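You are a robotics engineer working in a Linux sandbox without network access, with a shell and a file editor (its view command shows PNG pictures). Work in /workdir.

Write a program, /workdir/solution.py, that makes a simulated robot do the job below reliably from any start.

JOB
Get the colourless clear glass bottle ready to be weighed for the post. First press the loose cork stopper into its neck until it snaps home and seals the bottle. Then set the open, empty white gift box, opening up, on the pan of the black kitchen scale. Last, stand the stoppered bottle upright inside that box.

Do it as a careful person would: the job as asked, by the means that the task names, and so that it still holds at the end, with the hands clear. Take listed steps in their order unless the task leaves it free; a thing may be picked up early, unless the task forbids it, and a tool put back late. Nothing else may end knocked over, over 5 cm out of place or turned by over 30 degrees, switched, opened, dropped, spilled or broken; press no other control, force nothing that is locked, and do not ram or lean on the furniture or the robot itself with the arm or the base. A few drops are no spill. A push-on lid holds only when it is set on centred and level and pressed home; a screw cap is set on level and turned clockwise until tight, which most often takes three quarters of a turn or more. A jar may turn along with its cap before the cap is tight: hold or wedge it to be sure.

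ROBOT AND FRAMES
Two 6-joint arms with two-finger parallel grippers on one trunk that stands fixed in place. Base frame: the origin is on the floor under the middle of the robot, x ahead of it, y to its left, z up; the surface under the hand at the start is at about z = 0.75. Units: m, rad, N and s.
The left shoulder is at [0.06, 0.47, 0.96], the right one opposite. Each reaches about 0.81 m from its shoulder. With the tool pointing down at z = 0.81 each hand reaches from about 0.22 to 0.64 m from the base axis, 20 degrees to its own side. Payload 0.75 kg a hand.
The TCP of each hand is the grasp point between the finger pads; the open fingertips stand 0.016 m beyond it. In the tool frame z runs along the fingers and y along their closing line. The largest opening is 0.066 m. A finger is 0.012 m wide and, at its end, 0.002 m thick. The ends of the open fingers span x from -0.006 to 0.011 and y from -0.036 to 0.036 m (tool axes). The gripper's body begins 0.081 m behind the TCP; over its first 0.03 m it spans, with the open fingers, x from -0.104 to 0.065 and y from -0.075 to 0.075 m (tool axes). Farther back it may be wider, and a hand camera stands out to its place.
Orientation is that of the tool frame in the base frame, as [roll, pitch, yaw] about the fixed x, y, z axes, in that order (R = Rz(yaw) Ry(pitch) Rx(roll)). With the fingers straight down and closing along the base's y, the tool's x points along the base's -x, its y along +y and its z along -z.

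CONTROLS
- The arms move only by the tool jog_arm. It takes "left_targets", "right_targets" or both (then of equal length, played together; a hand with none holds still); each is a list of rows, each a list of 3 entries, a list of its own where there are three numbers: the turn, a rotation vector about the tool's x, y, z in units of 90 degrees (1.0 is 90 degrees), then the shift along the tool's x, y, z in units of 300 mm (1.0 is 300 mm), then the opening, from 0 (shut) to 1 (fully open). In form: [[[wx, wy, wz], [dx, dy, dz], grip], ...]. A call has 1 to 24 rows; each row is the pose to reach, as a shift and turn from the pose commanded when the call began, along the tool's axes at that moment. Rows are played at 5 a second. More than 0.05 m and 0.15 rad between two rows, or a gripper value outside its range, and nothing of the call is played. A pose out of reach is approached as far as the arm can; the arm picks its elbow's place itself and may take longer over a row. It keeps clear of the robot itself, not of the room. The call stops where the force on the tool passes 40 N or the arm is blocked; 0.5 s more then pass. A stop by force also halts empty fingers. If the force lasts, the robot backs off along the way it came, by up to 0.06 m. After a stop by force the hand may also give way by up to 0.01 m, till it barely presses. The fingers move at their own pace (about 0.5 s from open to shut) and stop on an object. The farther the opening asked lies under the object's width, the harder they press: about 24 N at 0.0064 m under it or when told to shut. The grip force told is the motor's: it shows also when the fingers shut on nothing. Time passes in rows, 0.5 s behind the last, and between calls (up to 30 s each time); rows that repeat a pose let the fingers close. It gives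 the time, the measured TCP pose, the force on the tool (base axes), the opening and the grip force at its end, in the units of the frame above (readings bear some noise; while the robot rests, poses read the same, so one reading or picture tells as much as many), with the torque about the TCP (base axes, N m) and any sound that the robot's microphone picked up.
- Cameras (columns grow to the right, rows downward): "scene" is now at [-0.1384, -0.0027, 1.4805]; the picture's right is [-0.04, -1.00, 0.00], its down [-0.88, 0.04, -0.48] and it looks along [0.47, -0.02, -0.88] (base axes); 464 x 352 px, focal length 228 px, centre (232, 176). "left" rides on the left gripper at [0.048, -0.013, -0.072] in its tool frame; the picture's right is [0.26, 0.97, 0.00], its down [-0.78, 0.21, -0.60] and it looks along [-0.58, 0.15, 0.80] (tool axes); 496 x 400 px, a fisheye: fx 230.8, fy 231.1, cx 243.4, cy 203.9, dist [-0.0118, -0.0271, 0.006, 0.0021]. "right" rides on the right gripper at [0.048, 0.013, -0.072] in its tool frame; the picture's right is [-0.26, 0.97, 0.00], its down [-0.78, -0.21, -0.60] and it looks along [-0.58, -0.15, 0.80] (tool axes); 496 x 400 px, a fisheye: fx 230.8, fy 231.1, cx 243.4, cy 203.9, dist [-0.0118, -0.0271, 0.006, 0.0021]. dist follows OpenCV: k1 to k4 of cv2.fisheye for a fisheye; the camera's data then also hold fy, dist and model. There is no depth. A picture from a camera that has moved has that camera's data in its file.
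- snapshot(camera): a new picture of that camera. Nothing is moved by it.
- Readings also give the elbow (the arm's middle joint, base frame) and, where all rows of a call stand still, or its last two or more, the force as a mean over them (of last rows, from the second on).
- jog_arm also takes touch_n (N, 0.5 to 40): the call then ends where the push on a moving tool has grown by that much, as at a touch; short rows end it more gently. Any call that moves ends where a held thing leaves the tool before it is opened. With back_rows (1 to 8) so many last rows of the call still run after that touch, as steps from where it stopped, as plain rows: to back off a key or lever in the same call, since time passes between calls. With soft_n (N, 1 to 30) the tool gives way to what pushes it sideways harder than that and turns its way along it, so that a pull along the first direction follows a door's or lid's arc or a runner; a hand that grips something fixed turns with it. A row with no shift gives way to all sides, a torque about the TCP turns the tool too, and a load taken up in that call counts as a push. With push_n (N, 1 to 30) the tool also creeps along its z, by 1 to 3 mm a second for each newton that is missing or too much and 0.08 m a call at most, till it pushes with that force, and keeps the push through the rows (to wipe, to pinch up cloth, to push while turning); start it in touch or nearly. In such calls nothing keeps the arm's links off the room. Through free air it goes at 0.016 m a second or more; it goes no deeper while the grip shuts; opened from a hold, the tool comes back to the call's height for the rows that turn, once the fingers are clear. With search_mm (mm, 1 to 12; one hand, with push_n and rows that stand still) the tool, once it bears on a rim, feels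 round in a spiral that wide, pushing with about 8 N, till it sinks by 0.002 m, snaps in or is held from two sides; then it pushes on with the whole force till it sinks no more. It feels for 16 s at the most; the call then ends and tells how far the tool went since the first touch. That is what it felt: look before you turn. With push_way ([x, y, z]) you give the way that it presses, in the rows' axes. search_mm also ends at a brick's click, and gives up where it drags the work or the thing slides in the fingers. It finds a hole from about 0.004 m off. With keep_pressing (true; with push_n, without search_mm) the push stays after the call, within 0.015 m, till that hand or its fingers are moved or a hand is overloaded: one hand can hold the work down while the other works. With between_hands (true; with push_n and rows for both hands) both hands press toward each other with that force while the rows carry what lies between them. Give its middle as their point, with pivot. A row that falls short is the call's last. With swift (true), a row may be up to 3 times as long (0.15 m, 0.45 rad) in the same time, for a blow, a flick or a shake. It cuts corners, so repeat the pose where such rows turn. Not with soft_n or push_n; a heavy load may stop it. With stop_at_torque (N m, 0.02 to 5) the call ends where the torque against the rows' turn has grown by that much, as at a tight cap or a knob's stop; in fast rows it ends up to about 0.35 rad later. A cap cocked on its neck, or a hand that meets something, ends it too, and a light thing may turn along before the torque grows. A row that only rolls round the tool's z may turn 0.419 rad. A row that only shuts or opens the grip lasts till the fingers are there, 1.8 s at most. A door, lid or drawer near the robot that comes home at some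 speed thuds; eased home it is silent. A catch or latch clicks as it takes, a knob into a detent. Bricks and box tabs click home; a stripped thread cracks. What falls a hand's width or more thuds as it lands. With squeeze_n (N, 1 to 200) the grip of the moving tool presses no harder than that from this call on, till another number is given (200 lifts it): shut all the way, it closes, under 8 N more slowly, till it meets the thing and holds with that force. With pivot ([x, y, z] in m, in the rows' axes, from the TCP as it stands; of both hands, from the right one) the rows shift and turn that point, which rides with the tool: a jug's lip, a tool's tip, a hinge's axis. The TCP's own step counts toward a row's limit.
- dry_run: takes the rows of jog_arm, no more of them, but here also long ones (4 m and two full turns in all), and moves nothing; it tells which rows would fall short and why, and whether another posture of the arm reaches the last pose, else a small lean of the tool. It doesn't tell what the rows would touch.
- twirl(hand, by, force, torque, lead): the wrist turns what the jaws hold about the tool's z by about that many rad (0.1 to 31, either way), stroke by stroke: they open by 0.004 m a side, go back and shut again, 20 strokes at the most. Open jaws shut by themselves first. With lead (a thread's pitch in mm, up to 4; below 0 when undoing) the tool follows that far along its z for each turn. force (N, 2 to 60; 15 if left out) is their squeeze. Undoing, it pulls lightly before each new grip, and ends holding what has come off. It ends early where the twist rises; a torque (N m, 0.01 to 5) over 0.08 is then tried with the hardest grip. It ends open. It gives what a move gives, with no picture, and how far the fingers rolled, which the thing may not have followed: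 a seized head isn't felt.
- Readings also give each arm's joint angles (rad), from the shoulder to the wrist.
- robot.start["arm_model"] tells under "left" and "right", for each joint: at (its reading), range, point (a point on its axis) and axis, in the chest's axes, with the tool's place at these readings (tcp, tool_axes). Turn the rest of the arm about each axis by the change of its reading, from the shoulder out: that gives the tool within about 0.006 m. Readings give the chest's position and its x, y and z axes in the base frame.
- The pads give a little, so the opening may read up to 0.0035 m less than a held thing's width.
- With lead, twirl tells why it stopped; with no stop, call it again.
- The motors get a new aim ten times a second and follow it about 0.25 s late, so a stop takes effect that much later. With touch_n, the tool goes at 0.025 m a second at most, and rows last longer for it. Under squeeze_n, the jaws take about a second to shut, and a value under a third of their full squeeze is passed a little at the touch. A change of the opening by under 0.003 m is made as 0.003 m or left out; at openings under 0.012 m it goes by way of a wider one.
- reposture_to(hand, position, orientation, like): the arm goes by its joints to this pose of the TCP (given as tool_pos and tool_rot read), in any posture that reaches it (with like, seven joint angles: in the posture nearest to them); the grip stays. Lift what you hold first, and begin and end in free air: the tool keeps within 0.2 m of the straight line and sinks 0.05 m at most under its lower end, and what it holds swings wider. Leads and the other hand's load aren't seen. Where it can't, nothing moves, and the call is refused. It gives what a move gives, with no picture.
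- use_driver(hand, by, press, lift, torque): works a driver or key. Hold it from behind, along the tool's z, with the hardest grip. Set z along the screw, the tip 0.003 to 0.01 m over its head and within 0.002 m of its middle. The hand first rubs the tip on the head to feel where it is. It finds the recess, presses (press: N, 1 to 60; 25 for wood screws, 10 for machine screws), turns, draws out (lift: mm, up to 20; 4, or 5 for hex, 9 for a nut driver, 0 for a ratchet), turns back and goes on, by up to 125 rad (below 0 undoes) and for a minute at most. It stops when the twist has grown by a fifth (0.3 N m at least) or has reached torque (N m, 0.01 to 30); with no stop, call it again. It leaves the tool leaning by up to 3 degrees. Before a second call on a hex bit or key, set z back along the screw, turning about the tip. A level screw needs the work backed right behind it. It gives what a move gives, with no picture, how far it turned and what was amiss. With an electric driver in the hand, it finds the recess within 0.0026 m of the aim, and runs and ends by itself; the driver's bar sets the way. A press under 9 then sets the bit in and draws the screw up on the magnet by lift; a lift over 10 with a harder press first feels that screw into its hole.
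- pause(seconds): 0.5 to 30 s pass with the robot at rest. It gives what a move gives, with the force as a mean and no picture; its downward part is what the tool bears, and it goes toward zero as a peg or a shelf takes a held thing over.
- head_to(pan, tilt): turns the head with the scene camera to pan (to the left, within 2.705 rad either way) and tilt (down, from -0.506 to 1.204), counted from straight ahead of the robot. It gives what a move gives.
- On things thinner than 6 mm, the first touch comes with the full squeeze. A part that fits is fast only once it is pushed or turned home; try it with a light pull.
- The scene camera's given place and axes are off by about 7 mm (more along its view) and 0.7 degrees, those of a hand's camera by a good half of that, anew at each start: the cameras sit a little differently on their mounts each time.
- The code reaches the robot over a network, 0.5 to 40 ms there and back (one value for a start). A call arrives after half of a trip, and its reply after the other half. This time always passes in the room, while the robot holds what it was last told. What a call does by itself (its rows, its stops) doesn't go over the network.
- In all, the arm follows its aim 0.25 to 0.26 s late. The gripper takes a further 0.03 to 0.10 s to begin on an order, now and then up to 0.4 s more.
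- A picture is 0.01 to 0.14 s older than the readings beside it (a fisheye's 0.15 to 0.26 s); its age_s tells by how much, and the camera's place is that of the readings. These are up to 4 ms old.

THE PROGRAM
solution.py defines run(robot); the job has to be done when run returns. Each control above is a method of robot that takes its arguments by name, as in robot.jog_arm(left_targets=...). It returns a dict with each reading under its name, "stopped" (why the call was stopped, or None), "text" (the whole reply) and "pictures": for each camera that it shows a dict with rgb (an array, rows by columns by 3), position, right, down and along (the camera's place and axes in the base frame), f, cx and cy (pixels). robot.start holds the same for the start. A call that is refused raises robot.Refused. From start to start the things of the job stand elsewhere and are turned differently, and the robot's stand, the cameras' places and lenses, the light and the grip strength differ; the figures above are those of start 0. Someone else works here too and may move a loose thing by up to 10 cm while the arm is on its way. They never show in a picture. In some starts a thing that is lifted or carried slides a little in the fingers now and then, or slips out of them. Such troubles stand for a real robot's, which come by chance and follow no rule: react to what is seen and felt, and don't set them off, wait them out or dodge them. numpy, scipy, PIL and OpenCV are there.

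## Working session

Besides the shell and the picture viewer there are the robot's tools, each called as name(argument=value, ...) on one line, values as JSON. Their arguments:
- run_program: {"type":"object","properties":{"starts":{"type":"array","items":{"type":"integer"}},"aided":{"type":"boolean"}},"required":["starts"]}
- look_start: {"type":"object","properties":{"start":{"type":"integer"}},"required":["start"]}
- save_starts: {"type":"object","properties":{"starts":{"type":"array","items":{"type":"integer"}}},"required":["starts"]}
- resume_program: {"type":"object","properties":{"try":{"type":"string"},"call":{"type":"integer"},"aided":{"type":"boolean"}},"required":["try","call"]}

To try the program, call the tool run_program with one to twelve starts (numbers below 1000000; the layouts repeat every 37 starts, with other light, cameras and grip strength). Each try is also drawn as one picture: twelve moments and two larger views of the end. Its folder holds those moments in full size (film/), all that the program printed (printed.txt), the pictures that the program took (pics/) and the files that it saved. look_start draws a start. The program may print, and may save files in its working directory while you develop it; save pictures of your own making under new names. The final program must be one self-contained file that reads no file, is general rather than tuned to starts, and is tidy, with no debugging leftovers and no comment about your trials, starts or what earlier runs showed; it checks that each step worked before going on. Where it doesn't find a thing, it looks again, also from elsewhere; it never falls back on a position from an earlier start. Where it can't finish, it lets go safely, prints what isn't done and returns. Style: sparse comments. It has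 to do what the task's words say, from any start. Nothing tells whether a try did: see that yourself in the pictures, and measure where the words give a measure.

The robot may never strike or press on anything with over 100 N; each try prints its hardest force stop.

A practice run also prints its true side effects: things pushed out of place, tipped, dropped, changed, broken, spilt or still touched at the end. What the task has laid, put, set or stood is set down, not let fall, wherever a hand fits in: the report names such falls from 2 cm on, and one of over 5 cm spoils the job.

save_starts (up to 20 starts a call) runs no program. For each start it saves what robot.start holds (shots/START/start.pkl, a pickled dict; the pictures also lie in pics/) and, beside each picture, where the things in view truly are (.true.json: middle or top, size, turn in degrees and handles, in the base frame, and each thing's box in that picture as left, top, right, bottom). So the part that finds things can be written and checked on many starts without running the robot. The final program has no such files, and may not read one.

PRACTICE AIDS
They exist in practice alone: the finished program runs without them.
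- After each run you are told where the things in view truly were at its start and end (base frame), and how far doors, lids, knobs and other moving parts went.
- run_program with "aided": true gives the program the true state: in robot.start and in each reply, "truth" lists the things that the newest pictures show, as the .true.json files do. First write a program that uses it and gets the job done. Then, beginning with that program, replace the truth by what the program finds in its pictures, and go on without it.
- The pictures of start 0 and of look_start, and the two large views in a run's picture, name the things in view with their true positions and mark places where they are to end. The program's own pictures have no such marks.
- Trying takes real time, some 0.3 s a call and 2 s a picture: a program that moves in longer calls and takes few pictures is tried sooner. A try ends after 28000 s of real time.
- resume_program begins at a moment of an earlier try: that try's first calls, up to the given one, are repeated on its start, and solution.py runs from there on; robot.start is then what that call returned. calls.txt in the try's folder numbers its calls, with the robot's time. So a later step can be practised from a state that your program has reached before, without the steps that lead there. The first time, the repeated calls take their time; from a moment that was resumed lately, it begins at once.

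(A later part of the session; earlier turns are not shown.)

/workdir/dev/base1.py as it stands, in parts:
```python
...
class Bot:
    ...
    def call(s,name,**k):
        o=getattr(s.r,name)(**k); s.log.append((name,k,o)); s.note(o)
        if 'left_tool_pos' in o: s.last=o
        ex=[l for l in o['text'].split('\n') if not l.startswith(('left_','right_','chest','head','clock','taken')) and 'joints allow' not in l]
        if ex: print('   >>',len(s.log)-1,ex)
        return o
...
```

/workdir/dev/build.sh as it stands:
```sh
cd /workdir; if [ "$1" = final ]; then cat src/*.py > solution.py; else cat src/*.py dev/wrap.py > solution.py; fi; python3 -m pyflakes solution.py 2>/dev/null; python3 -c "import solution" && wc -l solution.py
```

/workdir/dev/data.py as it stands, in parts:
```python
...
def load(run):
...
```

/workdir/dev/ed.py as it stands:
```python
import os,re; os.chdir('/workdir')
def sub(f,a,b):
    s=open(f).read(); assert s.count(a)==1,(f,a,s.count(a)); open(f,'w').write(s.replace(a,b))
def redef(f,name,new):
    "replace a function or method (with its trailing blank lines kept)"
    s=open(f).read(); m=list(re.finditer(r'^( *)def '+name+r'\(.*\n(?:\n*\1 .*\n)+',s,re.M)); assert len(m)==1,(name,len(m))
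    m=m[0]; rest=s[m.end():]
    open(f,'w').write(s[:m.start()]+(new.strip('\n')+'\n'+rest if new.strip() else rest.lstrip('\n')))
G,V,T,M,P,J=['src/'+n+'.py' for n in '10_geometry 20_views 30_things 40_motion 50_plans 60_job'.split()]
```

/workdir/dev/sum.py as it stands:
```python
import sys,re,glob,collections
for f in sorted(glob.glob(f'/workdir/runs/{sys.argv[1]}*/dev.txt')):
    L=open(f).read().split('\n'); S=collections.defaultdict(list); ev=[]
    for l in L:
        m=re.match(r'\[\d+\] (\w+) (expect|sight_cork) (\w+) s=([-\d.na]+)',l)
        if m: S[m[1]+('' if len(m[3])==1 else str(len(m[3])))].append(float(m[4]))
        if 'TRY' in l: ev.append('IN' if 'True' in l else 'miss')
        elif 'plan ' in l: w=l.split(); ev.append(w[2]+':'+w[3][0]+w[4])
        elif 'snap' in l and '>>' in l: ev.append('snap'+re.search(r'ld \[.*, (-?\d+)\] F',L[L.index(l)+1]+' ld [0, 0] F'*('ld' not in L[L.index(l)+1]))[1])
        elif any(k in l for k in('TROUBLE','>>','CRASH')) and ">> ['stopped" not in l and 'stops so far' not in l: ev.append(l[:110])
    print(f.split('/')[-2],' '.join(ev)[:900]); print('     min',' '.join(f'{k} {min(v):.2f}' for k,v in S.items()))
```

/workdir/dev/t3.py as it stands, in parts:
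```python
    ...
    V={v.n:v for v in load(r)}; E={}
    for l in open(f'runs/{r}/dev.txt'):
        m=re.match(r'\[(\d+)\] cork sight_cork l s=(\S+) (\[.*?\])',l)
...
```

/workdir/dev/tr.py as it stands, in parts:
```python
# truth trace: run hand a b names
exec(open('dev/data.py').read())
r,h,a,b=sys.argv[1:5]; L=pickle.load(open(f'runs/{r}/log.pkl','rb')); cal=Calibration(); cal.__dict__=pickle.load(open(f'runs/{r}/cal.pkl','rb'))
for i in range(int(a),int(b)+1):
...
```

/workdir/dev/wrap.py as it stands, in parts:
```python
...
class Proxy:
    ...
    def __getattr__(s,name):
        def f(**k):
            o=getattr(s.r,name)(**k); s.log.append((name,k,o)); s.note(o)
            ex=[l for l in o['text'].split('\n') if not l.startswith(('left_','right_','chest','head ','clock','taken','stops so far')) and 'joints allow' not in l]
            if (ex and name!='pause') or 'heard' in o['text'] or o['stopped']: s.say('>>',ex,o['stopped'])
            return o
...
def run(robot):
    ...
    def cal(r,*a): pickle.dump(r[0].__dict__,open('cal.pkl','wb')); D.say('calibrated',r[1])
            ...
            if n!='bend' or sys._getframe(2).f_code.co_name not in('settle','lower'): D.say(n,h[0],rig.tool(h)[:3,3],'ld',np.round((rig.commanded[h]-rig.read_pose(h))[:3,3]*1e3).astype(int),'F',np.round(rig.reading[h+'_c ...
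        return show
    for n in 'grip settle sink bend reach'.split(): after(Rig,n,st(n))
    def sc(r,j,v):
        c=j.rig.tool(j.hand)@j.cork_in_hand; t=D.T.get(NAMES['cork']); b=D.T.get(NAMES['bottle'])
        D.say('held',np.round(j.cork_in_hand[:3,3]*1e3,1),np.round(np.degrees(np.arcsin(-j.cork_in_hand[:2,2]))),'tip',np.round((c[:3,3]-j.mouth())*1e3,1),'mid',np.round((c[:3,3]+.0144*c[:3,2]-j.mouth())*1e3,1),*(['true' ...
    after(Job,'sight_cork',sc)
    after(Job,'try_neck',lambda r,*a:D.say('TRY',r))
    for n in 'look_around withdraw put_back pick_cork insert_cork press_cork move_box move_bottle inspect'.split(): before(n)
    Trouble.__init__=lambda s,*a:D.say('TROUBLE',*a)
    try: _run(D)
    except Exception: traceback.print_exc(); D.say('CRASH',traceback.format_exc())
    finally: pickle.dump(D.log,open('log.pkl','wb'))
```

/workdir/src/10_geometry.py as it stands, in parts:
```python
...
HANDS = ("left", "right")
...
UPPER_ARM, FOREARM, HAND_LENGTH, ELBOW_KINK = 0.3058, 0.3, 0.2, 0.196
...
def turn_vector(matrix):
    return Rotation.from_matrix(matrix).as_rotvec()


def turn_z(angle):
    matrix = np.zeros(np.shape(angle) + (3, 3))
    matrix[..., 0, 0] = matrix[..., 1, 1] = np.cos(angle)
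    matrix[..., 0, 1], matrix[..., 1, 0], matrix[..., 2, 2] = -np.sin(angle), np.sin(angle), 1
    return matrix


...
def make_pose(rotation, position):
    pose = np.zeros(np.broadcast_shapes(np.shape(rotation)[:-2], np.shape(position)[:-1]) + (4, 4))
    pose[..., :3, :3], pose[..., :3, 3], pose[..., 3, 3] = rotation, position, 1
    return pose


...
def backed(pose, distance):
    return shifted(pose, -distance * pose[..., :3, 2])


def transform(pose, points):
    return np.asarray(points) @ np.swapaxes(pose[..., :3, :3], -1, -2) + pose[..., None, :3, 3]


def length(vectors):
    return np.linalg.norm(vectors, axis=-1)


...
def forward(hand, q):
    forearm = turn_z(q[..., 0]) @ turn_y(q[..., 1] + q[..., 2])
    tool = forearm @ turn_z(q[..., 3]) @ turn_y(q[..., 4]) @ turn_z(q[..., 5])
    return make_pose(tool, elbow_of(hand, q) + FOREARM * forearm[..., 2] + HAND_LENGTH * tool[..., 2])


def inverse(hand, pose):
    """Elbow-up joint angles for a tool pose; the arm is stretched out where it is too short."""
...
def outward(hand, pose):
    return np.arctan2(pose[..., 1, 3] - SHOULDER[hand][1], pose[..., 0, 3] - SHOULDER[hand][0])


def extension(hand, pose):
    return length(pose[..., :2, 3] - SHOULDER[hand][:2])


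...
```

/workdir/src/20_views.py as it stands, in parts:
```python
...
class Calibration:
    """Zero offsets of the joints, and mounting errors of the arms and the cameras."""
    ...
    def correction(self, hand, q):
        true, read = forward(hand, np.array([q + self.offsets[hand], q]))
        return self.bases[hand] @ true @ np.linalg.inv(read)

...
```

```bash
cd /workdir && python3 - <<'E'
exec(open('dev/ed.py').read())
sub('dev/wrap.py',"'clock','taken'))","'clock','taken','stops so far'))")
s=open('dev/sum.py').read()
s=s.replace("""and ">> ['stopped" not in l: ev""","""and ">> ['stopped" not in l and 'stops so far' not in l: ev""").replace("' '.join(ev))","' '.join(ev)[:900])")
open('dev/sum.py','w').write(s)
E
python3 dev/sum.py 012; grep -v "stops so far.*None" runs/012_start25/dev.txt | sed -n '/== move_bottle/,$p' | head -30 | cut -c1-330
```

```text
012_start0 cork:l44 miss miss miss miss IN press:l0 snap-11 box:r10 bottle:l50
     min cork 0.84 bottle2 0.57 neck 0.75 collar 0.89 corked 0.71 box 1.33 box3 0.99 scale3 0.69 box2 1.09 bottle3 0.63
012_start10 cork:l35 IN press:l10 snap-28 box:l30 box:r40 relay:l30 box:r20 bottle:r50
     min cork 0.81 bottle2 0.73 neck 0.69 collar 1.02 corked 0.71 box 1.15 box3 0.75 scale3 0.81 box2 1.07 bottle3 0.48
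012_start15 cork:l20 miss IN press:l0 snap-16 box:l30 bottle:r40
     min cork 0.83 bottle2 0.66 neck 0.68 collar 0.98 corked 0.61 box 1.27 box3 0.91 scale3 0.93 box2 1.03 bottle3 0.45
012_start25 cork:l35 IN press:l0 snap0 [135] TROUBLE stopped in row 1 (left hand): the force on the tool passed its limit at 44 N (the readings are f box:l50 bottle:l40 [207] TROUBLE stopped in row 2 (left hand): the force on the tool passed its limit at 40 N (the readings are f [209] TROUBLE stopped in row 2 (left hand): the force on the tool passed its limit at 40 N (the readings are f [213] TROUBLE stopped in row 3 (left hand): the force on the tool passed its limit at 40 N (the readings are f [216] TROUBLE stopped in row 2 (left hand): the force on the tool passed its limit at 40 N (the readings are f [217] TROUBLE stopped in row 1 (left hand): the force on the tool passed its limit at 40 N (the readings are f [221] TROUBLE stopped in row 3 (left hand): the force on the tool passed its limit at 40 N (the readings are f [224] TROUBLE stopped in row 2 (left hand): the force on the tool passed its 
     min cork 0.90 bottle2 0.57 neck 0.76 collar 0.95 corked 0.51 box 1.09 box3 0.78 scale3 0.99 box2 0.97
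012_start29 cork:l44 miss miss IN press:l0 snap-13 box:l30 box:r40 relay:l30 [167] TROUBLE the box is not where it was box:l50 box:r40 relay:l50 box:r40 bottle:l50
     min cork 0.85 bottle2 0.65 neck 0.71 collar 1.00 corked 0.60 box 0.29 box3 0.65 scale3 0.82 box2 1.07 bottle3 0.47
012_start36 cork:l41 IN press:l20 snap-18 box:r40 [140] TROUBLE the box is not where it was box:r30 bottle:r50
     min cork 0.95 bottle2 0.58 neck 0.87 collar 1.02 corked 0.62 box 0.21 box3 0.70 scale3 0.80 box2 0.97 bottle3 0.47
012_start4 cork:l47 miss miss IN press:l0 snap-18 box:r40 [179] TROUBLE the box is not where it was box:l0 box:r20 relay:l0 box:r20 bottle:r40 [337] TROUBLE the bottle is not where it was bottle:r40
     min cork 0.84 bottle2 0.62 neck 0.66 collar 0.85 corked 0.25 box 0.18 box3 0.77 scale3 0.64 box2 1.00 bottle3 0.58
012_start6 cork:l41 miss miss miss miss miss miss IN press:l0 snap-26 box:r30 bottle:l50 [346] TROUBLE stopped in row 2 (left hand): the force on the tool passed its limit at 40 N (the readings are f [350] TROUBLE stopped in row 2 (left hand): the force on the tool passed its limit at 40 N (the readings are f [354] TROUBLE stopped in row 3 (left hand): the force on the tool passed its limit at 40 N (the readings are f [355] TROUBLE stopped in row 1 (left hand): the force on the tool passed its limit at 40 N (the readings are f [356] TROUBLE stopped in row 1 (left hand): the force on the tool passed its limit at 40 N (the readings are f [357] TROUBLE stopped in row 1 (left hand): the force on the tool passed its limit at 40 N (the readings are f [361] TROUBLE stopped in row 3 (left hand): the force on the tool passed its limit at 40 N (the readings are f [364] TROUBLE stopped in row 3 (left hand): t
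     min cork 0.87 bottle2 0.60 neck 0.83 collar 0.73 corked 0.75 box 1.18 box3 0.79 scale3 0.96 box2 0.95
[188] == move_bottle 232
[188] plan bottle left 40
[191] corked expect l s=1.03 [0.2415, 0.1511, 0.7501] d [-0.2, 0.0, -7.2] 0 [0.242, 0.15, 0.888] 0
[191] corked follow l s=1.10 [0.2416, 0.1507, 0.7498] d [0.2, -0.4, -0.3] 0 [0.242, 0.15, 0.888] 0
[192] reach l [0.2311, 0.1695, 1.0284] ld [0, 0, -6] F [2, 0, 8] 0.066 
[194] corked expect l s=0.89 [0.2413, 0.1517, 0.7507] d [-0.3, 1.0, 1.0] 0 [0.242, 0.15, 0.888] 0
[194] corked follow ll s=0.97 [0.2409, 0.152, 0.7508] d [-0.4, 0.3, 0.0] 0 [0.242, 0.15, 0.888] 0
[196] reach l [0.2434, 0.1484, 0.9951] ld [-1, -2, -3] F [-2, 3, 4] 0.066 
[198] corked expect l s=0.51 [0.246, 0.1463, 0.7537] d [5.1, -5.7, 2.9] 0 [0.242, 0.15, 0.888] 0
[199] grip l [0.2431, 0.147, 0.9955] ld [0, -1, -3] F [0, 1, 2] 0.0318 
[202] reach l [0.242, 0.151, 1.0877] ld [0, -1, 16] F [2, -1, -16] 0.0318 
[203] reach l [0.3682, -0.0904, 1.0943] ld [1, 0, 7] F [-18, 30, -20] 0.0318 
[204] >> ['stops so far: 2, the hardest at 44 N', 'stopped (left hand): the force on the tool passed its limit at 40 N (the readings are from after the stop); the commanded pose is now the measured one'] stopped (left hand): the force on the tool passed its limit at 40 N (the readings are from after the stop); the commanded pose
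[206] box expect sr s=0.97 [0.3693, -0.0863, 0.7691] d [0.3, -1.4, 0.5] 1 [0.369, -0.086, 0.794] 0
[207] >> ['stops so far: 3, the hardest at 44 N', 'stopped in row 2 (left hand): the force on the tool passed its limit at 40 N (the readings are from after the stop); the commanded pose is now the measured one'] stopped in row 2 (left hand): the force on the tool passed its limit at 40 N (the readings are from after the stop); 
[207] TROUBLE stopped in row 2 (left hand): the force on the tool passed its limit at 40 N (the readings are from after the stop)
[207] == withdraw 253
[207] == put_back 253
[209] >> ['stops so far: 4, the hardest at 44 N', 'stopped in row 2 (left hand): the force on the tool passed its limit at 40 N (the readings are from after the stop); the commanded pose is now the measured one'] stopped in row 2 (left hand): the force on the tool passed its limit at 40 N (the readings are from after the stop); 
[209] TROUBLE stopped in row 2 (left hand): the force on the tool passed its limit at 40 N (the readings are from after the stop)
[209] == withdraw 255
[209] == put_back 255
[212] reach l [0.3686, -0.0884, 1.1078] ld [2, -2, 0] F [-2, 3, 0] 0.0318 
[213] >> ['stops so far: 5, the hardest at 44 N', 'stopped in row 3 (left hand): the force on the tool passed its limit at 40 N (the readings are from after the stop); the commanded pose is now the measured one'] stopped in row 3 (left hand): the force on the tool passed its limit at 40 N (the readings are from after the stop); 
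[213] TROUBLE stopped in row 3 (left hand): the force on the tool passed its limit at 40 N (the readings are from after the stop)
[213] == withdraw 259
[213] == put_back 259
[216] >> ['stops so far: 6, the hardest at 44 N', 'stopped in row 2 (left hand): the force on the tool passed its limit at 40 N (the readings are from after the stop); the commanded pose is now the measured one'] stopped in row 2 (left hand): the force on the tool passed its limit at 40 N (the readings are from after the stop); 
[216] TROUBLE stopped in row 2 (left hand): the force on the tool passed its limit at 40 N (the readings are from after the stop)
[216] == withdraw 261
```

```bash
cd /workdir && cat > dev/tau.py <<'E'
import sys,pickle,glob; sys.path.insert(0,'dev')
exec(open('src/10_geometry.py').read())
np.set_printoptions(precision=1,suppress=True,linewidth=200,formatter={'float':lambda x:f'{x:5.1f}'})
def jac(h,q):
    P=forward(h,q+1e-5*np.eye(7,6,-1))
    return np.array([np.r_[(p-P[0])[:3,3],turn_vector(p[:3,:3]@P[0,:3,:3].T)] for p in P[1:]]).T/1e-5
def taus(run,h):
    L=pickle.load(open(f'runs/{run}/log.pkl','rb')); out=[]
    for i,(n,k,o) in enumerate(L):
        if h+'_targets' not in k and n!='pause': continue
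        P=make_pose(Rotation.from_euler('xyz',o[h+'_tool_rot']).as_matrix(),o[h+'_tool_pos']); q=inverse(h,P)
        F=np.array(o[h+'_contact_force'])
        out.append((i,q,jac(h,q).T@np.r_[F,o[h+'_torque']],F,extension(h,P),P,o['stopped'],o[h+'_gripper_width']))
    return out
if __name__=='__main__':
    if len(sys.argv)>2:
        for r in taus(sys.argv[1],sys.argv[2]):
            if int(sys.argv[3])<=r[0]<=int(sys.argv[4]): print(r[0],np.round(r[1][:5],2).tolist(),'tau',r[2],'F',r[3],'%.0f r=%.2f z=%.3f'%(length(r[3]),r[4],r[5][2,3]),bool(r[6]))
    else:
        for f in sorted(glob.glob(f'runs/{sys.argv[1]}*/log.pkl')):
            for h in HANDS:
                R=taus(f.split('/')[1],h); T=np.array([r[2] for r in R]); F=length(np.array([r[3] for r in R])); k=F.argmax()
                print(f.split('/')[1],h[0],T.min(0)[:3],T.max(0)[:3],'Fmax %.0f at %d el %.2f r %.2f w %.3f'%(F[k],R[k][0],R[k][1][2],R[k][4],R[k][7]))
E
python3 dev/tau.py 012; python3 dev/tau.py 012_start25 left 198 224; python3 dev/tau.py 012_start6 left 338 357
```

```text
012_start0 l [ -2.0  -6.7  -7.7] [  1.3   5.9   8.0] Fmax 31 at 267 el 0.95 r 0.66 w 0.030
012_start0 r [ -1.3  -4.6  -7.1] [  1.4   4.0   7.0] Fmax 33 at 226 el 0.92 r 0.58 w 0.003
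012_start10 l [ -1.9  -9.7  -6.1] [  2.5   5.9   6.5] Fmax 30 at 22 el 0.58 r 0.48 w 0.066
012_start10 r [ -1.6  -5.6  -5.6] [  1.4   7.4   8.0] Fmax 29 at 261 el 0.97 r 0.65 w 0.030
012_start15 l [ -2.2  -8.1  -6.8] [  1.3   5.3   6.4] Fmax 31 at 22 el 0.60 r 0.48 w 0.066
012_start15 r [ -1.2  -3.7  -4.4] [  1.8   5.0   7.9] Fmax 28 at 42 el 0.69 r 0.50 w 0.066
012_start25 l [ -4.2 -10.0  -7.5] [  4.5   8.7  10.6] Fmax 40 at 203 el 0.65 r 0.64 w 0.032
012_start25 r [ -1.0  -0.7  -4.9] [  1.8   4.1   7.2] Fmax 32 at 45 el 0.58 r 0.48 w 0.066
012_start29 l [ -3.6  -7.6  -7.5] [  2.3   5.8   9.0] Fmax 33 at 22 el 0.59 r 0.48 w 0.066
012_start29 r [ -1.6  -4.4  -6.2] [  1.2   6.2   6.4] Fmax 32 at 295 el 0.89 r 0.70 w 0.003
012_start36 l [ -2.5  -5.5  -7.1] [  1.2   3.6   6.8] Fmax 31 at 111 el 0.85 r 0.56 w 0.066
012_start36 r [ -2.6  -6.2  -5.5] [  2.4   6.1   9.0] Fmax 33 at 264 el 0.89 r 0.66 w 0.031
012_start4 l [ -1.9  -7.5  -6.2] [  1.5   4.2   6.8] Fmax 32 at 358 el 0.75 r 0.48 w 0.066
012_start4 r [ -3.9  -5.6  -5.3] [  2.2   5.2   7.6] Fmax 37 at 181 el 0.52 r 0.67 w 0.066
012_start6 l [ -2.2  -9.6  -6.5] [  1.7   8.4   8.7] Fmax 39 at 372 el 0.71 r 0.67 w 0.030
012_start6 r [ -1.4  -5.3  -4.9] [  1.9   6.0   7.3] Fmax 35 at 45 el 0.57 r 0.48 w 0.066
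199 [-1.05, -0.31, 2.27, -0.02, 0.47] tau [ -0.0  -0.9  -0.7   0.2  -0.2   0.1] F [ -0.2   0.7   2.2] 2 r=0.37 z=0.997 False
200 [-1.05, -0.32, 2.28, -0.02, 0.47] tau [  0.6   2.3  -1.3   0.1  -1.2  -0.0] F [  7.8 -10.2  -4.6] 14 r=0.37 z=1.000 False
201 [-1.05, -0.34, 2.28, -0.03, 0.47] tau [ -0.4   2.0  -2.1  -0.1  -1.5   0.1] F [  6.0 -12.7  -3.3] 14 r=0.37 z=1.005 False
202 [-1.05, -0.39, 2.02, -0.01, 0.81] tau [  0.5   5.6   5.9   0.1   1.3  -0.0] F [  2.2  -1.0 -15.6] 16 r=0.37 z=1.089 False
203 [-1.04, 0.63, 0.65, -0.09, 1.17] tau [ -1.1   7.7  10.4   0.1   7.6   0.0] F [-18.5  29.7 -20.1] 40 r=0.64 z=1.096 False
204 [-1.04, 0.64, 0.66, -0.09, 1.17] tau [  0.3  -2.2  -3.5  -0.1  -2.8  -0.1] F [  7.0 -11.7   6.6] 15 r=0.64 z=1.094 True
207 [-1.04, 0.6, 0.77, -0.1, 1.1] tau [ -0.5   7.5  10.6   0.1   7.2  -0.0] F [-17.0  29.2 -18.5] 39 r=0.64 z=1.077 True
208 [-1.04, 0.6, 0.75, -0.09, 1.11] tau [  0.4   3.1  -1.8   0.1  -3.4   0.0] F [ 11.5 -19.4  -0.4] 23 r=0.64 z=1.084 False
209 [-1.04, 0.62, 0.66, -0.09, 1.16] tau [  0.3  -1.6  -2.8  -0.1  -2.3  -0.1] F [  6.0  -9.7   5.1] 12 r=0.64 z=1.105 True
210 [-1.04, 0.62, 0.65, -0.09, 1.17] tau [  0.4   6.2   2.2   0.3  -0.9   0.1] F [  5.8  -9.1  -7.7] 13 r=0.64 z=1.105 False
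211 [-1.04, 0.6, 0.66, -0.09, 1.16] tau [  0.5   7.6   4.0   0.3   0.3   0.0] F [  2.8  -3.7 -11.6] 12 r=0.64 z=1.111 False
212 [-1.04, 0.61, 0.67, -0.1, 1.15] tau [ -0.4   0.1   0.9  -0.0   1.1  -0.0] F [ -2.4   3.1  -0.3] 4 r=0.64 z=1.109 False
213 [-1.04, 0.56, 0.79, -0.1, 1.11] tau [ -0.4   7.1  10.2   0.1   6.9  -0.1] F [-16.2  27.8 -18.7] 37 r=0.63 z=1.092 True
214 [-1.04, 0.56, 0.78, -0.11, 1.11] tau [ -0.4   8.0   5.7   0.2   1.9   0.0] F [ -1.7   1.6 -13.3] 14 r=0.63 z=1.095 False
215 [-1.04, 0.56, 0.77, -0.1, 1.12] tau [ -0.9   8.6   6.2   0.0   2.0   0.0] F [ -2.9   2.1 -15.2] 16 r=0.63 z=1.099 False
216 [-1.04, 0.62, 0.65, -0.1, 1.15] tau [  0.2  -1.9  -3.0  -0.1  -2.4  -0.1] F [  5.8  -9.7   5.6] 13 r=0.64 z=1.104 True
217 [-1.04, 0.61, 0.67, -0.09, 1.15] tau [  0.3  -2.1  -2.9  -0.1  -2.0  -0.1] F [  5.7  -9.0   6.4] 12 r=0.64 z=1.104 True
218 [-1.04, 0.61, 0.66, -0.1, 1.16] tau [  0.0   8.0   6.5   0.3   3.0   0.1] F [ -4.4   7.9 -15.3] 18 r=0.64 z=1.109 False
219 [-1.04, 0.61, 0.65, -0.1, 1.17] tau [ -0.4   6.4   3.6  -0.0   0.6  -0.0] F [  1.0  -3.1  -9.5] 10 r=0.64 z=1.110 False
220 [-1.04, 0.63, 0.65, -0.1, 1.16] tau [  0.2   0.2   0.8   0.1   1.0   0.0] F [ -1.4   3.2  -0.3] 4 r=0.64 z=1.102 False
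221 [-1.04, 0.59, 0.77, -0.1, 1.1] tau [ -0.8   7.5  10.5   0.0   7.0  -0.0] F [-17.1  28.2 -18.7] 38 r=0.64 z=1.079 True
222 [-1.04, 0.6, 0.76, -0.1, 1.11] tau [ -0.0   8.7   6.2   0.3   2.0   0.0] F [ -1.7   2.9 -15.1] 15 r=0.64 z=1.083 False
223 [-1.04, 0.6, 0.75, -0.1, 1.12] tau [  0.1   8.6   6.0   0.3   1.8   0.0] F [ -1.3   2.6 -14.9] 15 r=0.64 z=1.086 False
224 [-1.04, 0.64, 0.63, -0.1, 1.17] tau [  0.1  -1.8  -3.0  -0.2  -2.5  -0.1] F [  6.1 -10.6   5.6] 13 r=0.64 z=1.104 True
338 [-0.94, -0.02, 2.04, 0.97, 0.65] tau [ -1.5   5.0   2.2  -0.7  -1.1   0.1] F [  2.9  -6.7 -10.9] 13 r=0.45 z=0.997 False
339 [-0.94, -0.02, 2.04, 0.97, 0.66] tau [ -1.1   3.8   0.5  -0.4  -1.4  -0.1] F [  5.5  -7.7  -8.1] 12 r=0.45 z=1.001 False
340 [-0.94, -0.11, 1.82, 0.7, 0.87] tau [  0.3   6.0   4.5  -0.9   0.2   0.1] F [  4.1  -1.9 -13.4] 14 r=0.45 z=1.090 False
341 [-1.1, 0.56, 0.86, 0.12, 0.86] tau [  0.5   5.1   8.4  -0.1   5.4   0.0] F [-12.9  25.2 -14.4] 32 r=0.66 z=1.097 False
342 [-1.1, 0.69, 0.61, 0.05, 0.97] tau [  0.4   5.3   7.9   0.0   6.1  -0.0] F [-14.5  28.7 -14.9] 35 r=0.68 z=1.100 False
343 [-1.1, 0.7, 0.61, 0.05, 0.98] tau [  1.4   5.6   7.8   0.3   5.8   0.0] F [-12.1  27.6 -15.1] 34 r=0.68 z=1.100 False
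346 [-1.1, 0.7, 0.7, 0.05, 0.91] tau [  0.5   5.8   7.9  -0.1   5.4  -0.1] F [-12.2  25.0 -13.4] 31 r=0.68 z=1.067 True
347 [-1.1, 0.7, 0.7, 0.05, 0.91] tau [ -0.6   8.1   4.1  -0.2   0.5  -0.0] F [  2.4  -6.7 -11.1] 13 r=0.68 z=1.068 False
348 [-1.1, 0.7, 0.69, 0.05, 0.92] tau [ -0.6   8.4   4.5  -0.2   0.7  -0.0] F [  1.5  -4.8 -12.2] 13 r=0.68 z=1.072 False
349 [-1.1, 0.68, 0.63, 0.05, 0.95] tau [  0.4   8.1   4.4  -0.1   0.7  -0.1] F [  3.0  -4.3 -11.3] 12 r=0.68 z=1.104 False
350 [-1.1, 0.64, 0.7, 0.07, 0.93] tau [ -0.7   5.7   8.2  -0.3   5.7   0.0] F [-14.4  25.2 -15.1] 33 r=0.67 z=1.104 True
351 [-1.1, 0.65, 0.69, 0.06, 0.93] tau [ -0.2   7.6   3.6  -0.2   0.1  -0.1] F [  3.7  -7.4 -10.1] 13 r=0.67 z=1.104 False
352 [-1.1, 0.64, 0.69, 0.06, 0.94] tau [ -0.3   5.2   1.2  -0.1  -1.1   0.0] F [  6.1 -12.7  -4.5] 15 r=0.67 z=1.111 False
353 [-1.1, 0.7, 0.59, 0.05, 0.97] tau [  0.6   6.5   8.7   0.1   6.4   0.0] F [-14.5  29.6 -17.3] 37 r=0.68 z=1.108 False
354 [-1.1, 0.7, 0.69, 0.07, 0.92] tau [  0.6   6.0   7.6   0.0   4.9   0.0] F [-10.8  22.4 -13.5] 28 r=0.68 z=1.072 True
355 [-1.1, 0.7, 0.68, 0.07, 0.93] tau [ -0.3   0.2  -0.2  -0.2  -0.5  -0.1] F [  0.2  -1.1  -0.8] 1 r=0.68 z=1.077 True
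356 [-1.1, 0.7, 0.7, 0.07, 0.92] tau [  0.8   0.9   0.7   0.1   0.2  -0.0] F [  0.6   1.6  -2.0] 3 r=0.68 z=1.066 True
357 [-1.1, 0.7, 0.77, 0.06, 0.9] tau [  0.3   0.5   0.2  -0.1  -0.1  -0.1] F [  0.7  -0.3  -0.9] 1 r=0.68 z=1.042 True
```

```bash
cd /workdir && cat > dev/tau2.py <<'E'
from tau import *
def jw(h,q):
    P=backed(forward(h,q+1e-5*np.eye(4,6,-1)),HAND_LENGTH)[:,:3,3]; return (P[1:]-P[0]).T/1e-5
for f in sorted(glob.glob(f'runs/{sys.argv[1]}*/log.pkl')):
    o=f.split('/')[1]
    for h in HANDS:
        R=taus(f.split('/')[1],h); T=np.array([-jw(h,r[1]).T@r[3] for r in R]); 
        B=np.array([0.027<r[7]<0.034 and r[0]>R[-1][0]*0.6 for r in R])
        o+=f' | {h[0]} free {np.round(np.percentile(-T[~B,2],[0,100]),1)}'+(f' load {np.round(np.percentile(-T[B,2],[0,100]),1)}' if B.any() else '')
    print(o)
E
python3 dev/tau2.py '0[01][2689]'
```

```text
006_start12 | l free [ -8.2   2.4] load [ -2.7  -2.7] | r free [ -2.2   2.0]
006_start2 | l free [ -8.3   2.4] load [ -1.9   0.3] | r free [ -2.3   2.6]
008_start1 | l free [ -6.2   2.6] load [ -1.8   0.1] | r free [ -2.4   3.4] load [ -1.6   4.1]
008_start33 | l free [ -3.5   2.4] load [ -2.1   1.1] | r free [ -2.2   2.5] load [ -1.3   3.9]
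008_start35 | l free [ -7.6   2.7] | r free [ -2.5   2.7] load [ -1.3   4.1]
008_start8 | l free [ -6.3   3.3] | r free [ -4.7   2.8] load [ -1.5   4.0]
009_start3 | l free [ -5.7   2.5] load [ -4.0   4.0] | r free [ -2.2   2.5]
012_start0 | l free [ -5.4   2.5] load [ -2.0   3.8] | r free [ -2.2   3.0]
012_start10 | l free [ -5.7   2.8] | r free [ -2.6   2.5] load [ -1.7   3.5]
012_start15 | l free [ -4.9   2.6] | r free [ -2.2   2.4] load [ -1.0   3.8]
012_start25 | l free [ -6.8   3.1] load [ -1.0   4.6] | r free [ -2.4   2.6]
012_start29 | l free [ -6.0   3.1] load [ -1.7   4.0] | r free [ -2.4   2.7]
012_start36 | l free [ -3.2   2.4] | r free [ -3.8   3.1] load [ -1.6   3.3]
012_start4 | l free [ -5.0   2.6] | r free [ -3.3   2.6] load [ -1.6   2.7]
012_start6 | l free [ -6.1   2.4] load [ -1.9   3.9] | r free [ -2.9   3.0]
```

```bash
cd /workdir
python3 - <<'E'
import pickle
L=pickle.load(open('runs/012_start25/log.pkl','rb'))
for i in (131,132,133,134,135,136,137,140,203,204,207):
    o=L[i][2]
    if 'right_tool_pos' in o: print(i,L[i][0],o['right_tool_pos'],o['right_contact_force'],o['left_tool_pos'],o['left_contact_force'],bool(o['stopped']))
print(L[135][2]['text'][-700:])
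E
for s in 0 6 4 29; do echo start $s; grep -E "held|TRY|\] settle|\] sink" runs/012_start$s/dev.txt | sed -n '2,/True/p' | grep -E "held" | cut -c1-150; done
```

```text
131 jog_arm [0.3988, -0.3578, 1.1343] [0.9, 0.2, 0.1] [0.2415, 0.1465, 1.0605] [1.7, -4.8, 22.4] False
132 jog_arm [0.3988, -0.3578, 1.1343] [0.8, -0.3, 0.2] [0.2418, 0.1465, 1.0596] [-4.7, 6.4, 18.0] False
133 jog_arm [0.3988, -0.3578, 1.1343] [2.1, -0.2, -0.9] [0.2417, 0.1463, 1.0581] [-5.2, 6.0, 22.7] False
134 jog_arm [0.3988, -0.3578, 1.1343] [1.0, 0.0, 0.5] [0.2418, 0.1464, 1.057] [-8.2, 9.5, 22.5] False
135 jog_arm [0.3988, -0.3579, 1.1343] [1.8, -0.8, 1.2] [0.2418, 0.1465, 1.0563] [-1.1, 0.3, -0.1] True
136 jog_arm [0.3988, -0.3578, 1.1343] [1.6, 0.0, 2.6] [0.2418, 0.1465, 1.0563] [0.6, -2.2, 3.6] False
137 jog_arm [0.3988, -0.3578, 1.1343] [1.4, -0.6, 1.9] [0.2412, 0.1481, 1.0619] [4.2, -6.1, -3.1] False
140 jog_arm [0.3988, -0.3577, 1.1342] [1.4, -0.4, 1.7] [0.2402, 0.1507, 1.1243] [2.9, -3.8, 4.1] False
203 jog_arm [0.3987, -0.3575, 1.1343] [0.3, 0.1, 0.6] [0.3684, -0.0909, 1.0957] [-18.5, 29.7, -20.1] False
204 pause [0.3987, -0.3575, 1.1343] [-0.3, -0.4, 0.2] [0.3691, -0.091, 1.0939] [7.0, -11.7, 6.6] True
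207 jog_arm [0.3987, -0.3575, 1.1343] [0.5, 0.2, -0.1] [0.3673, -0.0885, 1.0771] [-17.0, 29.2, -18.5] True
: [0.3988, -0.3579, 1.1343]
right_tool_rot: [-3.135, 0.492, -1.825]
right_contact_force: [1.8, -0.8, 1.2]
right_torque: [0.0, 0.19, 0.1]
right_gripper_width: 0.066
right_gripper_force: 0.1
right_joint angles: [0.068, -0.138, 0.0, 1.559, 0.461, 1.548, -1.216]
right_elbow: [0.078, -0.469, 1.2651]
left joints allow a turn about the tool's z of: [2.967, -2.967]
chest position: [-0.0001, 0.0, 0.96]
chest axes: [[1.0, 0.0, 0.0], [0.0, 1.0, 0.0], [0.0, 0.0, 1.0]]
head pan, tilt: [0.002, 0.948]
heard: snap
stops so far: 1, the hardest at 44 N
stopped in row 1 (left hand): the force on the tool passed its limit at 44 N (the readings are from after the stop); the commanded pose is now the measured one
start 0
[84] held [18.3, 0.3, 24.0] [41.0, 0.0] tip [-1.0, 1.2, 43.6] mid [-1.4, 1.5, 58.0] true [-1.0, 1.0, 59.0] 1
[87] held [18.6, -0.1, 23.2] [42.0, 0.0] tip [0.5, -0.4, 28.8] mid [0.5, -0.3, 43.2] true [1.0, -1.0, 44.0] 2
[102] held [19.5, 0.1, 21.8] [46.0, -0.0] tip [-0.5, 2.0, 0.1] mid [0.1, 0.8, 14.4] true [0.0, 0.0, 13.0] 8
[117] held [17.5, 0.2, 24.9] [44.0, 0.0] tip [2.0, -4.0, -4.5] mid [2.4, -4.9, 9.8] true [0.0, -2.0, 10.0] 8
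[128] held [19.3, 0.2, 22.0] [46.0, 0.0] tip [-1.1, 1.7, 0.8] mid [-0.6, 0.5, 15.1] true [-1.0, 0.0, 14.0] 7
[139] held [19.3, -0.1, 22.3] [45.0, 0.0] tip [-1.0, 0.5, 0.4] mid [-0.5, -0.5, 14.7] true [-1.0, -1.0, 14.0] 7
[150] held [19.9, 0.2, 22.0] [46.0, -0.0] tip [-3.7, 1.9, 46.3] mid [-3.7, 1.9, 60.7] true [-3.0, 1.0, 61.0] 3
[153] held [19.7, -0.0, 22.5] [45.0, -0.0] tip [-0.2, -0.0, 28.5] mid [-0.3, 0.1, 42.9] true [0.0, -1.0, 43.0] 2
[173] held [19.5, 0.2, 22.4] [46.0, 0.0] tip [0.4, -0.8, -6.8] mid [0.7, -1.3, 7.6] true [1.0, -1.0, 7.0] 5
start 6
[88] held [17.0, 1.2, 25.1] [40.0, 0.0] tip [-2.8, 0.6, 42.2] mid [-3.0, 0.7, 56.6] true [-4.0, 1.0, 58.0] 1
[91] held [17.0, 1.0, 24.8] [40.0, -0.0] tip [1.0, -0.2, 28.3] mid [1.0, -0.1, 42.7] true [0.0, 0.0, 44.0] 1
[112] held [16.9, 1.2, 24.8] [40.0, 0.0] tip [-1.1, -1.4, -0.4] mid [-0.7, -1.7, 14.0] true [-2.0, -1.0, 15.0] 4
[133] held [17.3, 1.1, 23.9] [43.0, 0.0] tip [-1.9, 1.1, -0.5] mid [-1.0, 0.4, 13.9] true [-2.0, 1.0, 15.0] 7
[150] held [17.7, 1.0, 23.5] [44.0, -0.0] tip [-0.7, -0.7, -0.6] mid [0.4, -1.6, 13.7] true [0.0, -1.0, 15.0] 8
[172] held [18.0, 0.9, 22.7] [46.0, -0.0] tip [-2.1, -0.2, -0.4] mid [-0.7, -1.4, 13.9] true [-1.0, -1.0, 14.0] 10
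[184] held [18.6, 0.7, 22.3] [47.0, -0.0] tip [-1.6, 1.3, 44.4] mid [-1.4, 1.2, 58.8] true [-2.0, 1.0, 60.0] 3
[187] held [18.1, 1.1, 22.5] [46.0, -0.0] tip [0.6, 1.5, 28.1] mid [0.5, 1.5, 42.5] true [0.0, 2.0, 44.0] 1
[208] held [18.6, 1.0, 22.9] [47.0, -1.0] tip [-1.6, -0.3, -0.7] mid [-1.3, -0.4, 13.7] true [-2.0, 0.0, 15.0] 3
[225] held [19.0, 1.0, 21.9] [49.0, -1.0] tip [-1.3, -1.4, -0.7] mid [-0.5, -2.0, 13.7] true [-1.0, -2.0, 14.0] 6
[242] held [18.4, 0.9, 22.5] [48.0, -0.0] tip [2.0, -1.6, -6.2] mid [2.7, -2.1, 8.2] true [1.0, -1.0, 9.0] 5
start 4
[87] held [18.7, 0.8, 23.2] [45.0, 0.0] tip [0.5, -1.1, 46.7] mid [0.2, -0.7, 61.1] true [0.0, 0.0, 62.0] 0
[90] held [18.5, 0.7, 23.3] [45.0, 0.0] tip [-0.7, 0.1, 26.0] mid [-0.8, 0.2, 40.4] true [-1.0, 0.0, 41.0] 2
[102] held [19.8, 0.6, 21.9] [49.0, -0.0] tip [-1.0, 0.8, -0.5] mid [-0.4, -0.3, 13.8] true [0.0, -1.0, 15.0] 7
[120] held [17.6, 1.2, 24.8] [47.0, 1.0] tip [2.0, -2.4, -4.7] mid [2.4, -3.4, 9.6] true [1.0, -1.0, 10.0] 7
[144] held [19.5, 0.7, 22.5] [48.0, -1.0] tip [0.4, -0.1, -5.2] mid [1.1, -1.0, 9.1] true [1.0, -2.0, 9.0] 6
start 29
[84] held [17.0, 0.2, 22.7] [42.0, 0.0] tip [-1.5, 0.8, 38.7] mid [-1.8, 0.9, 53.1] true [-3.0, 1.0, 55.0] 1
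[87] held [16.9, 0.6, 22.9] [41.0, 0.0] tip [2.2, -0.8, 32.4] mid [2.0, -0.7, 46.8] true [1.0, 0.0, 49.0] 1
[99] held [16.9, 0.6, 23.2] [41.0, 0.0] tip [-0.6, -0.4, -0.7] mid [-0.3, -0.5, 13.7] true [-2.0, 0.0, 16.0] 3
[114] held [16.7, 0.1, 23.0] [41.0, 0.0] tip [-0.3, -1.2, -0.5] mid [-0.1, -1.3, 13.9] true [-2.0, 0.0, 15.0] 3
[129] held [17.6, 0.5, 21.9] [44.0, 1.0] tip [1.8, -1.1, -5.6] mid [2.4, -1.9, 8.8] true [0.0, -1.0, 9.0] 5
```

```bash
cd /workdir && cat > dev/ins.py <<'E'
# tip offset (radial, lateral, height) by own estimate during each try
exec(open('dev/data.py').read()); import ast
def go(r,verbose):
    L=pickle.load(open(f'runs/{r}/log.pkl','rb')); cal=Calibration(); cal.__dict__=pickle.load(open(f'runs/{r}/cal.pkl','rb'))
    on=False
    for l in open(f'runs/{r}/dev.txt'):
        m=re.match(r'\[(\d+)\] (\S+) (\S+)',l)
        if not m: continue
        i=int(m[1]); ar=[np.array(ast.literal_eval(x)) for x in re.findall(r'\[[-\d., e]+,[-\d., e]+\]',l)]
        if m[2]=='==': on=m[3]=='insert_cork'
        if not on: continue
        if m[2]=='held':
            tip=ar[0]/1e3; rel=ar[2]/1e3; last=i
        if m[2]=='settle': h={'l':'left','r':'right'}[m[3]]; a=i
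        if m[2]=='sink':
            def tool(i):
                while 'left_tool_pos' not in L[i][2]: i-=1
                o=L[i][2]; P=make_pose(Rotation.from_euler('xyz',o[h+'_tool_rot']).as_matrix(),o[h+'_tool_pos']); return cal.correction(h,inverse(h,P))@P
            pend=(a,i,tip,last)
        if m[2]=='held' and 'pend' in dir() and pend:
            a,b,t0,l0=pend; pend=None
            mouth=transform(tool(i),tip)[0]-rel; R=turn_z(outward(h,make_pose(np.eye(3),mouth)))
            print(r[4:],'hops',a-l0,*[str(np.round((transform(tool(k),t0)[0]-mouth)@R*1e3,1).tolist()).replace(' ','') for k in range(a,b+1)],'| after',np.round(rel@R*1e3,1))
for f in sorted(glob.glob(f'runs/{sys.argv[1]}*/dev.txt')): go(f.split('/')[1],1)
E
python3 dev/ins.py 012
```

```text
start0 hops 9 [-1.8,0.3,5.4] [-2.1,0.1,1.9] [-1.8,0.5,0.2] [-1.1,0.6,0.3] [-0.6,0.4,-0.3] | after [-2.   0.5  0.1]
start0 hops 8 [-1.0,-0.3,5.8] [-1.0,-0.5,3.3] [-0.5,-0.4,0.7] [-0.4,-0.3,-2.7] [-0.3,-0.2,-3.0] [1.0,-0.3,-3.1] | after [ 4.5 -0.2 -4.5]
start0 hops 5 [-0.0,-0.5,5.3] [-0.0,-0.8,1.4] [0.3,-0.7,-0.1] [0.7,-0.6,-0.1] [1.1,-0.3,-0.1] | after [-2.  -0.1  0.8]
start0 hops 6 [-2.7,-0.5,4.8] [-2.4,-0.3,1.2] [-2.1,-0.5,0.8] [-1.2,-0.4,0.8] | after [-0.9 -0.6  0.4]
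start0 hops 11 [-0.6,0.2,5.2] [-0.3,0.3,2.9] [-0.2,0.2,-0.2] [-0.2,0.0,-1.4] [-0.1,-0.7,-4.5] [0.1,-0.6,-6.2] [0.1,-0.4,-6.5] [0.6,-0.4,-6.7] | after [ 0.9 -0.  -6.8]
start10 hops 4 [-0.6,-0.1,4.8] [-0.4,-0.5,0.9] [-0.5,-0.6,0.6] [-0.4,-0.7,-2.6] [-0.3,-0.4,-3.3] [0.3,-0.6,-4.1] [0.2,-0.7,-5.0] [0.7,-0.9,-5.7] [0.7,-0.6,-6.6] [1.7,-0.6,-7.3] | after [ 0.4 -0.2 -7.6]
start15 hops 7 [-2.0,-0.1,3.9] [-2.1,-0.7,1.8] [-2.2,-1.2,0.2] [-2.2,-1.5,0.2] [-1.9,-0.9,0.0] | after [-0.5 -1.1 -0.7]
start15 hops 12 [-0.7,0.9,3.5] [-0.1,0.4,-0.1] [-0.3,-0.2,-1.0] [0.2,-0.7,-3.9] [0.5,-0.7,-6.8] [1.0,-1.0,-7.7] | after [ 4.4 -1.2 -9.7]
start25 hops 10 [-1.5,-0.5,4.1] [-1.2,-0.8,1.0] [-0.8,-0.8,-2.3] [-0.4,-0.1,-3.3] [-0.1,-0.1,-4.1] [0.6,-0.2,-4.7] [0.8,0.0,-5.9] [1.2,-0.3,-7.0] | after [ 5.   0.3 -9.3]
start29 hops 6 [-0.9,-0.6,5.4] [-1.0,-0.7,1.9] [-0.9,-0.6,-0.5] [-0.6,-0.7,-0.5] [-0.3,-0.7,-0.5] | after [-0.1 -0.7 -0.7]
start29 hops 9 [-1.6,0.0,4.3] [-1.3,-0.8,0.4] [-1.3,-0.7,-0.5] [-0.3,-0.7,-0.7] [0.2,-0.8,-0.7] | after [ 0.7 -1.  -0.5]
start29 hops 7 [0.6,0.2,5.7] [0.3,0.3,2.5] [0.9,0.2,-1.0] [1.0,0.2,-1.0] [2.5,0.2,-4.6] [2.9,0.2,-4.8] [3.2,0.2,-5.1] | after [ 2.   0.6 -5.6]
start36 hops 5 [-1.0,0.3,5.6] [-0.9,-0.1,2.4] [-1.3,0.1,-3.2] [-1.1,-0.1,-4.7] [0.0,-1.4,-5.8] [-0.0,-1.4,-5.9] [0.5,-1.0,-6.3] | after [ 0.7 -1.3 -6.2]
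start4 hops 6 [-1.4,0.2,4.3] [-1.2,0.1,2.2] [-1.0,-0.7,-0.2] [-0.5,-0.3,-0.3] [0.6,-0.3,-0.6] | after [-1.2 -0.5 -0.5]
start4 hops 11 [-1.1,1.0,4.1] [-1.1,0.4,0.8] [-1.2,-0.0,-1.6] [-0.5,0.1,-3.1] [-0.5,0.1,-3.5] [-0.8,0.1,-3.9] | after [ 3.1  0.7 -4.7]
start4 hops 16 [0.2,1.0,6.1] [0.7,1.0,3.2] [1.1,0.8,-0.1] [1.8,0.7,-2.7] [1.9,0.5,-4.6] [2.8,-0.0,-4.6] [2.9,0.8,-5.2] | after [ 0.3  0.3 -5.2]
start6 hops 15 [-1.3,-1.4,5.6] [-1.2,-1.9,1.9] [-0.8,-1.8,-0.4] [-0.6,-1.8,-0.4] [-0.1,-1.8,-0.6] | after [ 0.1 -1.8 -0.4]
start6 hops 15 [-2.8,-0.0,5.6] [-3.2,-0.3,1.5] [-2.8,-0.4,-0.5] [-2.3,-0.5,-0.5] [-1.4,-0.3,-1.0] | after [-2.1 -0.4 -0.5]
start6 hops 11 [-0.0,0.3,4.3] [0.2,-0.7,0.6] [0.1,-1.0,-0.5] [0.2,-1.0,-0.6] [0.2,-0.9,-0.6] | after [-0.1 -1.  -0.6]
start6 hops 16 [-3.0,-0.8,5.6] [-2.4,-1.3,3.1] [-2.0,-1.4,-0.2] [-2.0,-1.4,-0.2] [-1.0,-1.5,-0.7] | after [-1.4 -1.5 -0.4]
start6 hops 15 [-1.3,-0.9,5.4] [-1.7,-1.1,2.0] [-1.8,-1.0,0.0] [-1.3,-1.1,0.1] [-1.2,-1.0,-0.2] | after [-1.  -1.3 -0.7]
start6 hops 11 [-1.0,-0.1,4.3] [-0.9,-1.0,1.4] [-0.6,-1.4,-0.9] [-0.5,-1.4,-0.9] [0.8,-1.8,-1.1] | after [-0.  -1.9 -0.7]
start6 hops 9 [1.2,0.1,3.9] [0.3,-0.2,0.6] [0.6,-0.1,-2.2] [0.7,-0.1,-3.7] [1.0,0.0,-4.6] [1.3,0.0,-4.9] [1.7,0.5,-5.4] | after [ 2.6  0.1 -6.2]
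```

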